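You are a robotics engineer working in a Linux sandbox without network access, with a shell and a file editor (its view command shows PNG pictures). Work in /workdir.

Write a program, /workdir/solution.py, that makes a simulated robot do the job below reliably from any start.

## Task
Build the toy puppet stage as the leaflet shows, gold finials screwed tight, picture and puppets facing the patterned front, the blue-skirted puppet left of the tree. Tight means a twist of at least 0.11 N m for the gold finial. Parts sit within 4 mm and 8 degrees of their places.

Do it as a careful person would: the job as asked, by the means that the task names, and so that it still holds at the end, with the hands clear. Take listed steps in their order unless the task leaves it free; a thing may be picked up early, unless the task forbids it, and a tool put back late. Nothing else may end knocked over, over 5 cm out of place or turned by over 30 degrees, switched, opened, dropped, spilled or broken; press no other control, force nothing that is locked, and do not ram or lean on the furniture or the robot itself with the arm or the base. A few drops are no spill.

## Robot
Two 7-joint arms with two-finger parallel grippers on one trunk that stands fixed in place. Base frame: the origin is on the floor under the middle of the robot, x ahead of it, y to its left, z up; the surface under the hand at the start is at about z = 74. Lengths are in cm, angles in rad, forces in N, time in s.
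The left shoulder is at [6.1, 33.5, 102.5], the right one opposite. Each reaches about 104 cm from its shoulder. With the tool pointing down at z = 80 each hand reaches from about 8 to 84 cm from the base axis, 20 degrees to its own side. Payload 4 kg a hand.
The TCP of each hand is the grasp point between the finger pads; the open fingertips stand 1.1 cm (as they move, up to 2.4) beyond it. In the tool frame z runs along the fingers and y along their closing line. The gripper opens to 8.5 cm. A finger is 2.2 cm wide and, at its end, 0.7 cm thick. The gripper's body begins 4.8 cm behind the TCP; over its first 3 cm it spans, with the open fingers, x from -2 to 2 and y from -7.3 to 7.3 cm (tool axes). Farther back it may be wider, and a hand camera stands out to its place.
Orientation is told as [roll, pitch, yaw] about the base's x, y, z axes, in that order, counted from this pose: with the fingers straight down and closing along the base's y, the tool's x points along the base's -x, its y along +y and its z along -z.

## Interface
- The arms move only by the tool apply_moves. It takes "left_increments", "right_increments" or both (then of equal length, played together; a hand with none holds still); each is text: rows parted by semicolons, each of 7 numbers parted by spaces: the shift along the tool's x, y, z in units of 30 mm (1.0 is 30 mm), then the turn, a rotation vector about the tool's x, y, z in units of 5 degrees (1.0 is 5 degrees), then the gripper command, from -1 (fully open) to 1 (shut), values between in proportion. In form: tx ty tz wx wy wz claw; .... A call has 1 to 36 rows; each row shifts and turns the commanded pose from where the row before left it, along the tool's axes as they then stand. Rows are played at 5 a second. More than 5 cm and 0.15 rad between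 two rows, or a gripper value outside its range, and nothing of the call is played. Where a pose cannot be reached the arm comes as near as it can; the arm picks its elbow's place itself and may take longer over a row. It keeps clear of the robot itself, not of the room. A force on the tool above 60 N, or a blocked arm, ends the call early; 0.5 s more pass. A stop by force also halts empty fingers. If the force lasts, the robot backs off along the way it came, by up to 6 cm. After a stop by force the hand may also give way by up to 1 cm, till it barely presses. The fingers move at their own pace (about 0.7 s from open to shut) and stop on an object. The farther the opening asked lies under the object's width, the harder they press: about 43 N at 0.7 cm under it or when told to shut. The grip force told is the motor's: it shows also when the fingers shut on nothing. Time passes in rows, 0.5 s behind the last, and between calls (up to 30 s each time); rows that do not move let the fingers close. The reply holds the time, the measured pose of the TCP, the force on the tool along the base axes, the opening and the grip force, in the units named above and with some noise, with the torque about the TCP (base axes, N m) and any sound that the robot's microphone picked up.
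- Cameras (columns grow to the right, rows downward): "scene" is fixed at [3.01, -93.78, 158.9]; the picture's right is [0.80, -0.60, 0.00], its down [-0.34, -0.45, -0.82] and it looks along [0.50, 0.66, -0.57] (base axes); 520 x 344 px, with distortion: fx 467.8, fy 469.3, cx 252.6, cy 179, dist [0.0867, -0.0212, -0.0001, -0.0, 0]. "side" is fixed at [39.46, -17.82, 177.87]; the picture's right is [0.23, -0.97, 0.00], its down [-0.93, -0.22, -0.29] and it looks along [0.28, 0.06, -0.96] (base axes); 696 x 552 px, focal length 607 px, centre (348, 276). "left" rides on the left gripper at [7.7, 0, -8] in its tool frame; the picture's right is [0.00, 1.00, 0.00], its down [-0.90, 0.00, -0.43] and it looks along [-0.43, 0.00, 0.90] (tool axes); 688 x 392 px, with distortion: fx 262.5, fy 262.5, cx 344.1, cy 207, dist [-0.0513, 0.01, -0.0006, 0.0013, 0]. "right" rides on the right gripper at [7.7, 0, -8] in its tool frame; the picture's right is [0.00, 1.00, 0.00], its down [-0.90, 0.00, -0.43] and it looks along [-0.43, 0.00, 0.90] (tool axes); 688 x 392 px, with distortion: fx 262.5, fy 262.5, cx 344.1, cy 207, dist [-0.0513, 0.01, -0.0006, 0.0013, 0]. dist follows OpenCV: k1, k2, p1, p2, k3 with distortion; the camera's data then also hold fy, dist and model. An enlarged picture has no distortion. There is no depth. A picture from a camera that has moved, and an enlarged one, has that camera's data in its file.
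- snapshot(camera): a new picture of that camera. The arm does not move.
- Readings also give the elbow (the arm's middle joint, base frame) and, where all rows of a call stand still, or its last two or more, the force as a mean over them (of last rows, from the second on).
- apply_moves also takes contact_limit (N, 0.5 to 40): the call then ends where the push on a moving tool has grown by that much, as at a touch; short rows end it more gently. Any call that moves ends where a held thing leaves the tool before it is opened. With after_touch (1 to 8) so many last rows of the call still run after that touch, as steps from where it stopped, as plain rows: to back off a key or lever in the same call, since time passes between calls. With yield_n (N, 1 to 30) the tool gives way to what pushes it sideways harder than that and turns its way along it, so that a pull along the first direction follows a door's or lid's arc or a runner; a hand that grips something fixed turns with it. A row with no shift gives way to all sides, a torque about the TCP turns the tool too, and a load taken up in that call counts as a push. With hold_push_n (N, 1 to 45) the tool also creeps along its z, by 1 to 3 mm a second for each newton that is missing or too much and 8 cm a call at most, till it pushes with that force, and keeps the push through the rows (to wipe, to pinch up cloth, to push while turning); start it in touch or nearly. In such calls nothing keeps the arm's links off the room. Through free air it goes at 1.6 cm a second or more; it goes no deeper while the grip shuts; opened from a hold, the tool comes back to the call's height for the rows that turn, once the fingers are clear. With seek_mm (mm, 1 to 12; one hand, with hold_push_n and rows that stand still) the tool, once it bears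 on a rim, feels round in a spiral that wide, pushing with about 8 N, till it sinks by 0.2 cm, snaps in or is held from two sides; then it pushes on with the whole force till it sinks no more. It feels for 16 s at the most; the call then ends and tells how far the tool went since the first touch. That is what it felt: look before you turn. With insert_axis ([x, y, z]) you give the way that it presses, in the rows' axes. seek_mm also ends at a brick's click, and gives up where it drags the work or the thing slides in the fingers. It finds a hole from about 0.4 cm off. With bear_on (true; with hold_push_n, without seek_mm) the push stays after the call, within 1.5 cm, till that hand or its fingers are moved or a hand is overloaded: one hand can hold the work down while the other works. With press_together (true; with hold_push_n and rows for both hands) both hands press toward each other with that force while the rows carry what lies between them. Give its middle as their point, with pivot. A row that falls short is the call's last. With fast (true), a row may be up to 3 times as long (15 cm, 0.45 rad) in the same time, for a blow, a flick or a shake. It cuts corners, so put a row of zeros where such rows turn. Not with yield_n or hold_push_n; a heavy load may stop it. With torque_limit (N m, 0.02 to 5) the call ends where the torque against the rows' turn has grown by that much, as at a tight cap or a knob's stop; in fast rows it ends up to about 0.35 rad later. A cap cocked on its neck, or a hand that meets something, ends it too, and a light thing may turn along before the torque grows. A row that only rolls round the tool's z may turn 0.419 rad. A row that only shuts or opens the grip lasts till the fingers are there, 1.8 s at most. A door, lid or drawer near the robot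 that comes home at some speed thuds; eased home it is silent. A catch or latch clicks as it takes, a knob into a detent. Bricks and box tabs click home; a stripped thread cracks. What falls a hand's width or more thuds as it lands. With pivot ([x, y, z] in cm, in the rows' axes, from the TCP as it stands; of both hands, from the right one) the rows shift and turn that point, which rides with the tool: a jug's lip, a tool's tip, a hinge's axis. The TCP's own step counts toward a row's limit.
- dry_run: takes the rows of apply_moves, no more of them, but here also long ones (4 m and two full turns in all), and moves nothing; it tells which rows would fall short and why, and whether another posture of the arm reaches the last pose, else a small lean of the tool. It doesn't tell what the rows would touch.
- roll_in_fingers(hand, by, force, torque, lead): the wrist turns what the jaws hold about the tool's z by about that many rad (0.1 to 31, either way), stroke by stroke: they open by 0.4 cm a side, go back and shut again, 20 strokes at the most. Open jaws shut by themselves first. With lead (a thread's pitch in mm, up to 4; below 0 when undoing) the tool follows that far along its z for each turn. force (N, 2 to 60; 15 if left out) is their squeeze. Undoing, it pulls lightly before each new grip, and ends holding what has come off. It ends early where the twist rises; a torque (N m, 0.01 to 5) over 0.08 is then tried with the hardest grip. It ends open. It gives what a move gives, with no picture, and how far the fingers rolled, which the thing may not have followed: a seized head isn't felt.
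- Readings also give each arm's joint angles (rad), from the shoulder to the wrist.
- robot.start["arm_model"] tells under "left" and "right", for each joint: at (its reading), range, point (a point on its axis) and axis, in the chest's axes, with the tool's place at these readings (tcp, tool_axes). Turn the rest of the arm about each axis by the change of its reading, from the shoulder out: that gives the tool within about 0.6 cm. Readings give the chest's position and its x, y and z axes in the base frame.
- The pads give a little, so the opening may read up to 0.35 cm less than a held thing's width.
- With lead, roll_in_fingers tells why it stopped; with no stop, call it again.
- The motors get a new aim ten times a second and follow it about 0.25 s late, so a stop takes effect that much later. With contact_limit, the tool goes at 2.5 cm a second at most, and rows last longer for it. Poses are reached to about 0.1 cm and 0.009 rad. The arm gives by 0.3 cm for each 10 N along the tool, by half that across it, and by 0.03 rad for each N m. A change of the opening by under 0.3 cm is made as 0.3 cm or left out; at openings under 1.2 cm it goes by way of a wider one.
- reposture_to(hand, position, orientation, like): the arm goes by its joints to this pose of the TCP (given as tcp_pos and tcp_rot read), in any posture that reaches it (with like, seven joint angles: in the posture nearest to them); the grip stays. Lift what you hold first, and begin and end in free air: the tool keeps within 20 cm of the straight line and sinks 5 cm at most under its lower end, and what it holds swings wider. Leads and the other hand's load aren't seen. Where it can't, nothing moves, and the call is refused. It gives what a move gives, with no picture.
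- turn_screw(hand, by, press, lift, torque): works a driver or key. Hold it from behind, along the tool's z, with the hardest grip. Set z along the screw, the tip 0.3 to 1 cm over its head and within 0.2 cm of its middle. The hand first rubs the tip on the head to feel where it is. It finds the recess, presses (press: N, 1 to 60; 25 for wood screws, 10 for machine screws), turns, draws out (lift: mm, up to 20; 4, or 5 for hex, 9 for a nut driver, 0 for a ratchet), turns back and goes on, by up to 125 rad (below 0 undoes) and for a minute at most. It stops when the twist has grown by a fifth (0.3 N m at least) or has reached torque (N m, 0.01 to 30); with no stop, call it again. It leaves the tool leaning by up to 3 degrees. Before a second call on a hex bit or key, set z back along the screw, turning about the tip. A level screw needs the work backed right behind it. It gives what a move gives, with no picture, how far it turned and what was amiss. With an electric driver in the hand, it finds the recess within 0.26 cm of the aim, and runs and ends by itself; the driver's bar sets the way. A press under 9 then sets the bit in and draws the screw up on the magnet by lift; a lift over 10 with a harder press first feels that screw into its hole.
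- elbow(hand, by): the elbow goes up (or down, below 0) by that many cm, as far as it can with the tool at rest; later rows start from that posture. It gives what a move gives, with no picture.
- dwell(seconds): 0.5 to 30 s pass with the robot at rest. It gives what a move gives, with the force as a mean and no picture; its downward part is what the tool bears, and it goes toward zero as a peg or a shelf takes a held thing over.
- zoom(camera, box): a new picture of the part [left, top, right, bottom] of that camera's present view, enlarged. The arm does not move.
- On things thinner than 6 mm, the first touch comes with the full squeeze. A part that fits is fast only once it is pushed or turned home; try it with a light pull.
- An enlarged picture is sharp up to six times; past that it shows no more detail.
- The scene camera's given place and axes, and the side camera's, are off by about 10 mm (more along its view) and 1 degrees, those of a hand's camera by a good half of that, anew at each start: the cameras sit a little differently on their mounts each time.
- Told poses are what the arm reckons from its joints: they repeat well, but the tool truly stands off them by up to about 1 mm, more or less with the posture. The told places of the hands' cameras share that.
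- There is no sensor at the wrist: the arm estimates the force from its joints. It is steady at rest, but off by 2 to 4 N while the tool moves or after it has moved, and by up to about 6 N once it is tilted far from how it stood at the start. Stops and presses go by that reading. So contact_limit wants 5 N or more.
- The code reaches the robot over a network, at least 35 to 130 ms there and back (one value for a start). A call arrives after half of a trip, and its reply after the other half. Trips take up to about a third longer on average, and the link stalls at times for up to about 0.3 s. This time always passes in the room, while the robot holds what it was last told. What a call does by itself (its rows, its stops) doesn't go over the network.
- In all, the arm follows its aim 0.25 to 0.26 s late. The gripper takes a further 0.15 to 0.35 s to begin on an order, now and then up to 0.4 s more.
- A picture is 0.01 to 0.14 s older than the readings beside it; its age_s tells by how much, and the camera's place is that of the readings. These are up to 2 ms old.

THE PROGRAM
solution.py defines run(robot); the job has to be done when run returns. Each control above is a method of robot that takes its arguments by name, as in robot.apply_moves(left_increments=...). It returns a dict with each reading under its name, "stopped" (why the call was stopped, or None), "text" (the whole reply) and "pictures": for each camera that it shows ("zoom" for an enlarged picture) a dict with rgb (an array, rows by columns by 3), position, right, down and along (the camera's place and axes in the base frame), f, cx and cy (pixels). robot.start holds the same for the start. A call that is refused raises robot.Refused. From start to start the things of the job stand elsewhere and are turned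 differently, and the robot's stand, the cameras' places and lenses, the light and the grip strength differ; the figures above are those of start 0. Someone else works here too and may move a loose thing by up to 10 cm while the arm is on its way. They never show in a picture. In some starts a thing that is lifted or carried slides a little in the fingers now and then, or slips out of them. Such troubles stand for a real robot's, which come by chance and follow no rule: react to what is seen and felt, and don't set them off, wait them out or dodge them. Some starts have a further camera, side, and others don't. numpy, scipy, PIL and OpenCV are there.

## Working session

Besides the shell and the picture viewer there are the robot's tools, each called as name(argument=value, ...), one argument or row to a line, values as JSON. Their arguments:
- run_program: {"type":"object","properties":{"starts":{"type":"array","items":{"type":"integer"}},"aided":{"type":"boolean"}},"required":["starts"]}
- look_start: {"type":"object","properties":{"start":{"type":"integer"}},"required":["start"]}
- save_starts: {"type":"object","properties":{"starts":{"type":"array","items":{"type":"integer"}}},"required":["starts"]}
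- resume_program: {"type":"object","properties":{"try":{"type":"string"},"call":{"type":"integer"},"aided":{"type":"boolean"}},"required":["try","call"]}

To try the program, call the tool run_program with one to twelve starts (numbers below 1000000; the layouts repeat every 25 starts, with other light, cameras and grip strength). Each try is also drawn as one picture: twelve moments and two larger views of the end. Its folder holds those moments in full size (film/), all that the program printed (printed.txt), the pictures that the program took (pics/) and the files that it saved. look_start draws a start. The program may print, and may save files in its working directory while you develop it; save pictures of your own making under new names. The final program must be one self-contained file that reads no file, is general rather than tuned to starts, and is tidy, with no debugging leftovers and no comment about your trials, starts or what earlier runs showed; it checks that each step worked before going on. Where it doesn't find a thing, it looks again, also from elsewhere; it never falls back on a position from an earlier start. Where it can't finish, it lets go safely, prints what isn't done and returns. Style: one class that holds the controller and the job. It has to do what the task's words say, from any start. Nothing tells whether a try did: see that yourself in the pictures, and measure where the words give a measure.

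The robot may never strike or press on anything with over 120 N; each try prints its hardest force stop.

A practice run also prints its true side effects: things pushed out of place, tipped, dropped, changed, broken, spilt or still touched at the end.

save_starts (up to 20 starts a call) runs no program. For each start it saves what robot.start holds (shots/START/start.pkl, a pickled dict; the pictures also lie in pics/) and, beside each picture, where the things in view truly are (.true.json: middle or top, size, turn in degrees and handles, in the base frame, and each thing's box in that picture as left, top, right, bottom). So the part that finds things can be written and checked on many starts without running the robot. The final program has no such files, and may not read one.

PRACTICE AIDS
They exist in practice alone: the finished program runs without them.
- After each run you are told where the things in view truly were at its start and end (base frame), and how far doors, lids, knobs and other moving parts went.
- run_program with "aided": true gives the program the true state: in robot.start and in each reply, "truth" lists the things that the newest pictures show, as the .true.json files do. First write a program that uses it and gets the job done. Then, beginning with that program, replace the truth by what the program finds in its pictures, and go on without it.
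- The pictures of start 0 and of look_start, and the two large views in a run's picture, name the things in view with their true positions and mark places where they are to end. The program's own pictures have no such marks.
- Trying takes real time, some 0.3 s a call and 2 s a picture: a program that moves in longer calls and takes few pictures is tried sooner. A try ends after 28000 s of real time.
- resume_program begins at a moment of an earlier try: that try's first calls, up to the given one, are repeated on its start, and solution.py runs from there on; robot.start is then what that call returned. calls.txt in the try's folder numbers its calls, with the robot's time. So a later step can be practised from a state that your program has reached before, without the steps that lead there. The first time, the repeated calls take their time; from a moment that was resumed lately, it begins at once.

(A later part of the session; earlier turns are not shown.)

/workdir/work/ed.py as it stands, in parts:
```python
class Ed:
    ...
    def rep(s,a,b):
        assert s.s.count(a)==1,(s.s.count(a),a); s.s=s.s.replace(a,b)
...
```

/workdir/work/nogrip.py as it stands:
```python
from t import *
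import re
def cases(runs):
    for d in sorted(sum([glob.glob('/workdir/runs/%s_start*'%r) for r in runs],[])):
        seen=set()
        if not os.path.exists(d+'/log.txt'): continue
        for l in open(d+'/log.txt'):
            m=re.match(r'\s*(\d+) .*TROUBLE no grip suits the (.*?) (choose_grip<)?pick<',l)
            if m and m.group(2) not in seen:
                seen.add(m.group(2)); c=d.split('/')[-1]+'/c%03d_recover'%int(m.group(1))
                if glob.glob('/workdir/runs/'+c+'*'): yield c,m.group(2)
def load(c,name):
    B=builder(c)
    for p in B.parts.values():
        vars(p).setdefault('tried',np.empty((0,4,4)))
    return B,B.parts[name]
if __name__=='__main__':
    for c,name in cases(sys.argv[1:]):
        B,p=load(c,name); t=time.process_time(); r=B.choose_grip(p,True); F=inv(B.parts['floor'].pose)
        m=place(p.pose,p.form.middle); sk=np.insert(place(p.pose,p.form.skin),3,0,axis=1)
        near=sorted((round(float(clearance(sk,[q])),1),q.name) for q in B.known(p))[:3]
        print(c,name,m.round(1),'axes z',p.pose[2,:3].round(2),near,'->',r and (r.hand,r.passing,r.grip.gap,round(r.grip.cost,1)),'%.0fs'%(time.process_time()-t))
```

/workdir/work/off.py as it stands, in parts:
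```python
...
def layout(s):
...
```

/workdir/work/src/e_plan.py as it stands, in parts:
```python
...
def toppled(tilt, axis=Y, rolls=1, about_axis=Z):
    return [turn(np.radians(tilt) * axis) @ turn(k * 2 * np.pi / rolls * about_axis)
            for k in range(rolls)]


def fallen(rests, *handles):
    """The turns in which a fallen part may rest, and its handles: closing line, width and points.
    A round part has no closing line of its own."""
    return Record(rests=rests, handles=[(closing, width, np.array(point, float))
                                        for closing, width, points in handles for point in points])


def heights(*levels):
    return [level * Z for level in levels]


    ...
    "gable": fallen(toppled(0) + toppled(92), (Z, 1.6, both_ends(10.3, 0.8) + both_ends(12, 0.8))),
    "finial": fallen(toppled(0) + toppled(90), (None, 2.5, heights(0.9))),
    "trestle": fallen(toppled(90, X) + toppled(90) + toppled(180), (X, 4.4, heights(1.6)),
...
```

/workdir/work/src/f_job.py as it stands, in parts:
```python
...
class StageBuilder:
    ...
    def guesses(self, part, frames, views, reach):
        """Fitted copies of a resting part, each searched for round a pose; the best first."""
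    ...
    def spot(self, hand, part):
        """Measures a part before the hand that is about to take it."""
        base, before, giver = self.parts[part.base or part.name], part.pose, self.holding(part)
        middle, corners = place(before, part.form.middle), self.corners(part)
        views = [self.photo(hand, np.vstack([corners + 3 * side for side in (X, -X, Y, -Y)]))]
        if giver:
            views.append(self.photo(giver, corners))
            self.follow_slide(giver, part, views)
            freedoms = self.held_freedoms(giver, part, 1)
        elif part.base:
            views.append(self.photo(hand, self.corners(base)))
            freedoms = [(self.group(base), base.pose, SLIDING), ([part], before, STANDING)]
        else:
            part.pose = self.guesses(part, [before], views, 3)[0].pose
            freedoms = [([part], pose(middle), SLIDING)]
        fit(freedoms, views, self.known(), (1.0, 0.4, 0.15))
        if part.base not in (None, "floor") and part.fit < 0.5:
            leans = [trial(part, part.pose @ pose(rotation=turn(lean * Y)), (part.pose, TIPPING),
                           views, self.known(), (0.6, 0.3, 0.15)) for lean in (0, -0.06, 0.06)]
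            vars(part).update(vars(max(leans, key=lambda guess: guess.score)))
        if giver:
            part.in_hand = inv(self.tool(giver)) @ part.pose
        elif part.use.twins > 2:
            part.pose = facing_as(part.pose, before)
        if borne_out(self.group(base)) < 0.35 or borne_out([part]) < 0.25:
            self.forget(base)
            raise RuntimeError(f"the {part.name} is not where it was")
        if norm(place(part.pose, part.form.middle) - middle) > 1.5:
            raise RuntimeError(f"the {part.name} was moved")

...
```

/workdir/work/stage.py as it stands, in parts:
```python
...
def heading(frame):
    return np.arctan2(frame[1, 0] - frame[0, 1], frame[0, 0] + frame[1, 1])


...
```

```bash
cd /workdir/work; export OMP_NUM_THREADS=1 OPENBLAS_NUM_THREADS=1; python - <<'E'
from ed import Ed
with Ed('src/e_plan.py') as e:
    e.rep('fallen(toppled(0) + toppled(90), (None, 2.5, heights(0.9)))','fallen(toppled(0) + toppled(90) + toppled(128), (None, 2.5, heights(0.9)))')
with Ed('src/f_job.py') as e:
    e.rep('''            part.pose = self.guesses(part, [before], views, 3)[0].pose
''','''            part.pose = before if part.fallen else self.guesses(part, [before], views, 3)[0].pose
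''')
E
sh mk.sh; cat mock.py why.py; python nogrip.py 039 050 049
```

```text
"""kinematic mock: checks planning on all layouts without pictures"""
import sys,time,copy,traceback
from off import *
import stage
class Fake:
    class Refused(Exception): pass
    def __init__(s,n):
        s.start=pickle.load(open('/workdir/shots/%d/start.pkl'%n,'rb')); st=s.start
        chest=pose(st['chest position'],np.transpose(st['chest axes']))
        s.arms={h:arm_of(st['arm_model'][h],chest) for h in HANDS}; s.q={h:np.array(st[h+'_joint angles']) for h in HANDS}
        s.cmd={h:forward(s.arms[h],s.q[h])[0] for h in HANDS}; s.open={h:8.5 for h in HANDS}; s.t=0; s.width={h:0 for h in HANDS}; s.calls=0; s.worst=0; s.elbows=0; s.reps=0; s.wide={h:Record(**{**vars(a),'low':a.low-.1,'high':a.high+.1}) for h,a in s.arms.items()}
    def reply(s,stopped=None):
        r=dict(stopped=stopped,time=s.t,text='')
        for h in HANDS:
            T=forward(s.arms[h],s.q[h])[0]; r[h+'_tcp_pos']=T[:3,3]; r[h+'_tcp_rot']=Rotation.from_matrix(T[:3,:3]@TOOL_DOWN).as_euler('xyz'); r[h+'_joint angles']=s.q[h].copy(); r[h+'_opening']=s.open[h]; r[h+'_torque']=r[h+'_ft_force']=np.zeros(3)
        return r
    def elbow(s,hand,by):
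        a=s.arms[hand]; q=s.q[hand]; s.t+=2; s.elbows+=1
        z0=forward(a,q)[1][3,2]
        for _ in range(200):
            if forward(a,q)[1][3,2]>z0+by: break
            T,P,A=forward(a,q); J=np.c_[np.cross(A,T[:3,3]-P),30*A].T; n=np.linalg.svd(J)[2][-1]*.02
            up=[forward(a,q+k*n)[1][3,2]-P[3,2] for k in(1,-1)]
            if max(up)<.002: break
            t=follow(a,q+n*(1 if up[0]>up[1] else -1),[s.cmd[hand]])
            if t is None or (np.minimum(t[-1]-a.low,a.high-t[-1])<.07).any(): break
            q=t[-1]
        s.q[hand]=q; return s.reply()
    def reposture_to(s,hand,position,orientation,like):
        s.t+=15; s.reps+=1; s.q[hand]=np.array(like); s.cmd[hand]=forward(s.arms[hand],s.q[hand])[0]; return s.reply()
    def apply_moves(s,**kw):
        s.calls+=1
        for h in HANDS:
            if h+'_increments' not in kw: continue
            rows=[np.array(r.split(),float) for r in kw[h+'_increments'].split(';')]; assert len(rows)<=36
            for r in rows:
                assert norm(r[:3])*3<=5 and np.radians(norm(r[3:6])*5)<=(.419 if norm(r[3:5])<1e-4 else .15),r
                goal=s.cmd[h]@pose(r[:3]*3,turn(np.radians(r[3:6]*5))); tr=follow(s.wide[h],s.q[h],line(s.cmd[h],goal,.6,.025)+[goal])
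                if tr is None: print('   !! falls short',h,s.q[h]); return s.reply()
                s.q[h]=tr[-1]; s.cmd[h]=goal; s.t+=max(.2,norm(r[:3])*3/2.5 if 'contact_limit' in kw else 0); s.worst=max(s.worst,strain(s.arms[h],s.q[h]))
                w=max((1-r[6])/2*8.5,s.width[h]); 
                if abs(w-s.open[h])>.3 and len(rows)==1: s.t+=.8
                s.open[h]=w
        s.t+=.65; return s.reply()
RANGES={'leaflet':((10,19),(-4,5),(-11,8)),'post holder':((-4.5,9),(26,35),(-36,36)),'figure holder':((-3,9),(-37.5,-28),(-24,24)),'gable':((-16,-9),(1,14),(-24,24)),'trunk':((-18,-14),(-28,-20),(-18,10)),'right finial':((-20,-4),(18,38),(-36,36)),'left finial':((-20,-2),(32,44),(-36,36))}
def random_layout(T,rng):
    F=T['floor']; out={'floor':F}; P=[Record(form=SHAPES['floor'],pose=F)]
    for k,r in RANGES.items():
        form=SHAPES[k.split()[-1] if 'finial' in k else k]
        for _ in range(999):
            x,y,a=(rng.uniform(*v) for v in r); G=F@pose((x,y,0),turn(np.radians(a)*Z)); G[2,3]=T[k][2,3]
            if 'finial' in k and rng.random()<.3: G=shifted(G,turn(rng.uniform(0,7)*Z)@X*rng.uniform(3,10))
            Q=[Record(form=form,pose=G)]+[Record(form=SHAPES[n if n in SHAPES else n.split()[-1]],pose=G@S) for n,S in PACKINGS.get(k,[{}])[0].items()]
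            sk=np.insert(np.vstack([place(q.pose,q.form.skin) for q in Q]),3,0,axis=1)
            if clearance(sk,P)>(1.5 if 'finial' in k else .3) and all(clearance(np.insert(place(p.pose,p.form.skin),3,0,axis=1),Q)>.3 for p in P): break
        out[k]=G; P+=Q
    return out
class Mock(StageBuilder):
    def __init__(s,n):
        super().__init__(Fake(n%25)); s.n=n; s.state=s.robot.reply(); s.bias={h:np.zeros(3) for h in HANDS}; s.pics=0; s.log=[]
        P=layout(n); by=lambda k:[p.pose for p in P if p.kind==k]; T={k:by(k)[0] for k in('floor','post holder','figure holder','gable','trunk')}
        T['right finial'],T['left finial']=by('finial'); rng=np.random.default_rng(n)
        T['leaflet']=T['floor']@pose((rng.uniform(14,17),rng.uniform(-3,3),-2.4),turn(rng.uniform(-.15,.15)*Z)); s.T=T
        if n>=1000: s.T=random_layout(T,rng)
    def photo(s,hand,points=None): s.pics+=1; return Record(hand=hand,pose=s.camera(hand))
    def search(s,part,views):
        part.pose=s.T[part.name].copy(); part.fit=1
        if part.packings: part.packings=[dict(part.packings[0])]; s.tidy(part)
        return True
    def stroke(s,hand,part,sq,tools):
        super().stroke(hand,part,sq,tools); part.true=min(getattr(part,'true',0)+(len(tools)-1)*STROKE_STEP,THREAD+.7)
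    def flutes(s,hand,part): return np.array([np.exp(1j*FLUTES*getattr(part,'true',0))])
    def confirm(s,*a): pass
    def choose_stroke(s,part,f):
        t=time.process_time(); r=super().choose_stroke(part,f); s.robot.width[r[0]]=2.5; s.log.append('      stroke %s n %d z %s %.1fs'%(r[0],len(r[2]),r[1].pose[:3,2].round(2),time.process_time()-t)); return r
    def spot(s,hand,part,*a): s.pics+=1
    def grasp(s,hand,part,grip,stance):
        s.robot.width[hand]=grip.width; super().grasp(hand,part,grip,stance)
    def choose_grip(s,part,anyhow):
        t=time.process_time(); p=super().choose_grip(part,anyhow)
        if p is None: return p
        p.cost=p.grip.cost
        if not part.fallen and (anyhow or p.grip.gap<1): print('   NOTE',part.name,anyhow,p.passing,p.grip.gap)
        T=s.entry(part,0)@p.grip.pose; T=inv(s.parts['floor'].pose)@T
        s.log.append('%-13s %-5s cost %4.1f at %s z %s cam %s  %.1fs'%(part.name,p.hand,p.cost,p.grip.pose[:3,3].round(1),T[:3,2].round(2),T[:3,0].round(1),time.process_time()-t)); return p
    def watch(s,hand,marks,earlier,needed):
        t=time.process_time(); t0=s.robot.t; ok=super().watch(hand,marks,earlier,needed); d=s.camera(hand)[:3,3]-marks.mean(0)
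        s.log.append('      watch %s az %4.0f el %2.0f d %2.0f seen %.2f own %d  %.1fs cpu %.1f'%(hand,np.degrees(np.arctan2(d[1],d[0])),np.degrees(np.arcsin(d[2]/norm(d))),norm(d),s.visible(s.camera(hand)[:3,3],marks,s.robot_balls(OTHER[hand])),len(earlier),s.robot.t-t0,time.process_time()-t)+' %s doubt %.1f'%(ok,doubt([*earlier,unit(d)]))); return ok
    def check(s,hand,part,short=0):
        f=s.parts['floor']; f.packings[0][part.name]=shifted(part.seat,short*Z); s.tidy(f)
    def release(s,hand,*a):
        s.robot.width[hand]=0; super().release(hand,*a)
def nofit(freedoms,*a,**k):
    for g,_,_ in freedoms:
        for p in g: p.fit=1; p.seen=20
stage.fit=nofit; stage.trial=lambda p,f,*a:Record(pose=f,score=1.5,fit=.7); stage.match=lambda form,views,frames,*a,**k:(0,frames[len(frames)//2]); stage.template=lambda *a,**k:0; stage.agreement=lambda *a:[1]
def note(*a):
    e=sys.exc_info()[1]
    if e is not None: print('   TROUBLE',e,'<'.join(f.name for f in traceback.extract_tb(e.__traceback__)[::-1][:6]))
stage.print=note
if __name__=='__main__':
    for n in eval(sys.argv[1]):
        t=time.process_time(); m=Mock(n); err=''
        try: m.build()
        except Exception as e: err=repr(e)+' '+'<'.join(f.name for f in traceback.extract_tb(e.__traceback__)[::-1])+(traceback.format_exc() if not isinstance(e,RuntimeError) else '')
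        if len(sys.argv)>2: print('\n'.join(m.log))
        print(n,'sim %.0f s, calls %d pics %d cpu %.0f strain %.1f elbows %d reps %d'%(m.robot.t,m.robot.calls,m.pics,time.process_time()-t,m.robot.worst,m.robot.elbows,m.robot.reps),sum(p.done for p in m.parts.values()),err,m.log[-1] if err and m.log else '',flush=True)
from mock import *
def upto(n,name):
    m=Mock(n); m.calibrate=lambda f:None; m.survey(); f=m.parts['floor']
    for nm,*_ in STEPS:
        p=m.parts[nm]
        if nm==name: return m,p
        if p.base: m.parts[p.base].packings[0].pop(nm)
        f.packings[0][nm]=p.seat; m.tidy(f); p.done=True
def why(B,part,grips=None,top=6):
    picks,places=B.pick_stances(part),B.place_stances(part); rows=[]
    for hand in HANDS:
      for g in grips or part.use.grips:
        r=B.ranked(hand,g,picks),B.ranked(hand,g,places)
        if r[0] and r[1]:
            out=[]; tot=9
            for sts,gap in((r[0],g.gap),(r[1],min(g.gap,SMALL_GAP))):
              best=(-9,'')
              for _,st in sts:
                arm,tools=B.arms[hand],np.array(st.frames)@g.pose
                far,near=B.approach(hand,tools[0],g.depth)
                J=[easiest(arm,t) is not None for t in(near,tools[0],tools[-1])]
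                path=carried(hand_balls(g.width+2*gap),[far,*line(far,near,3),*line(near,tools[0],1)])
                o={getattr(q,'name','room'):min(clearance(path,[q]).min(),clearance(carried(hand_balls(g.width),tools),[q]).min()) for q in B.known(part)+B.room}
                k=min(o,key=o.get)
                best=max(best,(o[k]-5*(not all(J)),'%s own %.2f %s %.2f'%(''.join('01'[j] for j in J),clearance(path,[Record(form=part.form,pose=st.frames[0])]).min(),k,o[k])))
              out.append(best[1]); tot=min(tot,best[0])
            rows.append((tot,'%s %.1f %s %s %s %s'%(hand,g.cost,g.pose[:3,3].round(1),g.pose[:3,2].round(2),g.pose[:3,0].round(1),out)))
    print(part.name,'at',part.pose[:3,3].round(1),np.degrees(heading(part.pose)).round(),len(rows),'in reach')
    for t,r in sorted(rows,reverse=True)[:top]: print('  ',r)
if __name__=='__main__':
    for a in sys.argv[1:]:
        n,name=a.split(':'); m,p=upto(int(n),name); why(m,p,top=4)
        F=m.parts['floor'].pose
        print('   ',' | '.join('%s %.1f %.1f %.0f'%(k,*(inv(F)@T)[:2,3],np.degrees(heading(inv(F)@T))) for k,T in m.T.items()))
039_start301/c500_recover right trestle [ 56.3 -41.3  73.4] axes z [ 0.58  0.81 -0.02] [(-0.9, 'figure holder'), (0.8, 'red puppet'), (2.5, 'tree')] -> None 3s
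039_start302/c642_recover blue puppet [ 56.1 -43.9  75.2] axes z [ 0.77 -0.64 -0.06] [(0.2, 'figure holder'), (2.4, 'red puppet'), (4.0, 'backdrop')] -> None 1s
039_start306/c391_recover right trestle [62.6  7.1 75.9] axes z [0.33 0.84 0.44] [(-0.0, 'post holder'), (0.2, 'floor'), (4.0, 'backdrop')] -> None 2s
039_start307/c566_recover tree [ 58.9 -16.9  76.2] axes z [-0.52 -0.79 -0.32] [(0.0, 'floor'), (0.5, 'right trestle'), (1.0, 'trunk')] -> None 3s
039_start308/c536_recover trunk [ 50.7 -26.1  75.5] axes z [-0.72  0.    0.7 ] [(2.8, 'figure holder'), (4.0, 'backdrop'), (4.0, 'blue puppet')] -> ('right', np.False_, 0.7, np.float64(5.3)) 17s
039_start314/c444_recover right trestle [ 85.7 -15.8  76.9] axes z [ 0.47 -0.11 -0.88] [(-0.0, 'leaflet'), (4.0, 'backdrop'), (4.0, 'blue puppet')] -> None 2s
039_start323/c251_recover gable [60.2 -2.7 76.7] axes z [ 0.01 -0.    1.  ] [(0.4, 'floor'), (4.0, 'backdrop'), (4.0, 'blue puppet')] -> ('right', np.False_, 1.2, 1.8) 1s
050_start700/c322_recover backdrop [80.7 20.6 73.7] axes z [ 1.    0.09 -0.02] [(-0.6, 'post holder'), (0.8, 'left trestle'), (1.5, 'right trestle')] -> None 4s
050_start701/c219_recover backdrop [ 61.6 -44.2  76.7] axes z [ 1.    0.01 -0.01] [(-0.0, 'tree'), (0.1, 'figure holder'), (0.3, 'blue puppet')] -> None 10s
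050_start702/c197_recover backdrop [ 52.3 -31.   76.8] axes z [ 1.   -0.    0.03] [(0.1, 'floor'), (0.3, 'figure holder'), (1.2, 'gable')] -> None 12s
050_start704/c232_recover backdrop [82.2 15.8 73.6] axes z [1.   0.08 0.01] [(-0.2, 'post holder'), (0.8, 'left trestle'), (1.4, 'right trestle')] -> None 4s
050_start706/c191_recover backdrop [ 64.7 -49.2  77. ] axes z [ 1.   -0.    0.02] [(-0.2, 'blue puppet'), (-0.2, 'red puppet'), (-0.2, 'tree')] -> None 2s
050_start710/c182_recover backdrop [78.4 22.8 73.7] axes z [ 1.   -0.06 -0.01] [(-0.3, 'post holder'), (1.5, 'right trestle'), (1.6, 'left trestle')] -> None 9s
050_start720/c202_recover backdrop [76.3 12.5 73.4] axes z [ 0.99 -0.1   0.05] [(-0.5, 'post holder'), (0.7, 'left trestle'), (1.7, 'right trestle')] -> None 1s
```

```bash
cd /workdir/work; export OMP_NUM_THREADS=1 OPENBLAS_NUM_THREADS=1; python why.py 1063:backdrop 1066:backdrop; python - <<'E'
from off import *
for n in range(25):
    P=layout(n); F=[p for p in P if p.kind=='floor'][0].pose; H=[p for p in P if p.kind=='figure holder'][0].pose; D=inv(F)@H
    print(n,D[:2,3].round(1),np.degrees(heading(D)).round(),F[:2,3].round(1),end=' | ')
E
```

```text
backdrop at [ 76.5 -47.3  74.4] 2.0 2 in reach
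   right 5.8 [ 0.   9.8 11.6] [ 0.    0.5  -0.87] [-0.   0.9  0.5] ['111 own 0.99 right post 4.00', '111 own 0.69 left post -0.42']
   right 5.8 [ 0.   9.8 11.6] [ 0.    0.5  -0.87] [ 0.  -0.9 -0.5] ['111 own -0.45 right post 4.00', '111 own -0.45 left post -0.42']
    floor 0.0 -0.0 -0 | leaflet 18.6 0.1 0 | post holder 7.2 26.7 25 | figure holder 8.8 -35.5 11 | gable -12.6 2.9 -10 | trunk -14.2 -27.2 -14 | right finial -20.8 21.3 26 | left finial -18.5 37.8 20
backdrop at [ 77.4 -44.2  74.4] 7.0 0 in reach
    floor 0.0 0.0 -0 | leaflet 13.3 3.1 3 | post holder 1.9 33.0 -3 | figure holder 9.0 -33.1 16 | gable -12.1 12.1 -7 | trunk -16.3 -23.3 1 | right finial -11.9 37.8 -1 | left finial -14.3 43.2 -31
0 [  5.2 -34.6] -2.0 [ 67.5 -11. ] | 1 [ -0.4 -32.8] 7.0 [ 67.5 -11. ] | 2 [  2.9 -35.6] -3.0 [ 67.5 -11. ] | 3 [  5.5 -35.7] 10.0 [ 67.5 -11. ] | 4 [ -0.  -36.7] 13.0 [ 67.5 -11. ] | 5 [  0.1 -32.6] -4.0 [ 67.5 -11. ] | 6 [  3.  -36.7] 7.0 [ 67.5 -11. ] | 7 [  3.8 -34.6] 22.0 [ 67.5 -11. ] | 8 [ -1.8 -28.1] -0.0 [ 67.5 -11. ] | 9 [  4.  -36.4] 18.0 [ 67.5 -11. ] | 10 [  3.2 -36.6] 18.0 [ 67.5 -11. ] | 11 [  5.6 -34.2] 16.0 [ 67.5 -11. ] | 12 [  8.5 -35.3] 6.0 [ 67.5 -11. ] | 13 [  0.6 -32.2] 9.0 [ 67.5 -11. ] | 14 [  2.6 -33. ] -22.0 [ 67.5 -11. ] | 15 [  0.3 -35.3] -5.0 [ 67.5 -11. ] | 16 [ -1.4 -35.5] -5.0 [ 67.8 -10.8] | 17 [  4.7 -36.8] 9.0 [ 67.5 -11. ] | 18 [  2.8 -33.5] -1.0 [ 67.5 -11. ] | 19 [ -0.2 -32.5] 4.0 [ 67.5 -11. ] | 20 [  0.6 -33.6] 18.0 [ 67.5 -11. ] | 21 [  1.3 -34. ] -22.0 [ 67.5 -11. ] | 22 [  1.4 -33. ] -1.0 [ 67.5 -11. ] | 23 [  0.4 -35. ] 2.0 [ 67.5 -11. ] | 24 [  3.3 -36.1] -1.0 [ 67.5 -11. ] | 
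```

```bash
cd /workdir; ls; ls work; wc -l work/src/*.py; cat solution.py | head -40
```

```text
pics
runs
shots
solution.py
start0
work
R_post.npy
__pycache__
arm.py
cal0.py
cal_start0.npy
dev.py
devrun.py
droptest.py
ed.py
entries.py
exa.py
fall.py
full_wrapper.py
key.sh
lean.py
m.png
m0.txt
m1.png
m1.txt
m2.png
m2.txt
m_blue.png
m_fini.png
m_gabl.png
m_post.png
mk.sh
mock.py
mont.py
mount1.pkl
mount12.pkl
mount3.pkl
mount7.pkl
nogrip.py
o1.txt
o2.txt
off.py
ov.py
picmap.py
pupdata.pkl
r1.txt
r2.txt
resid.py
rum.py
side0.png
side12.png
side18.png
side24.png
side6.png
slides.py
src
src_020
src_025
src_029
src_030
src_032
src_036
src_039
src_047
src_049
src_050
stage.py
summ.py
summ.txt
t.py
t1.py
t10.py
t11.py
t12.py
t13.py
t14.py
t15.py
t16.py
t17.py
t18.py
t19.py
t2.py
t20.py
t21.py
t22.py
t23.py
t24.py
t25.py
t26.py
t3.py
t4.py
t5.py
t6.py
t7.py
t8.py
t9.py
tight.py
why.py
x_torque.py
   215 work/src/a_geometry.py
   124 work/src/b_kit.py
   385 work/src/c_seeing.py
   186 work/src/d_arm.py
   214 work/src/e_plan.py
  1152 work/src/f_job.py
  2276 total
import sys; sys.path.insert(0,'/workdir/work')
from droptest import *
def run(robot):
    scenario(robot,'bd1',[(LATE[:7],['backdrop'])])
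```

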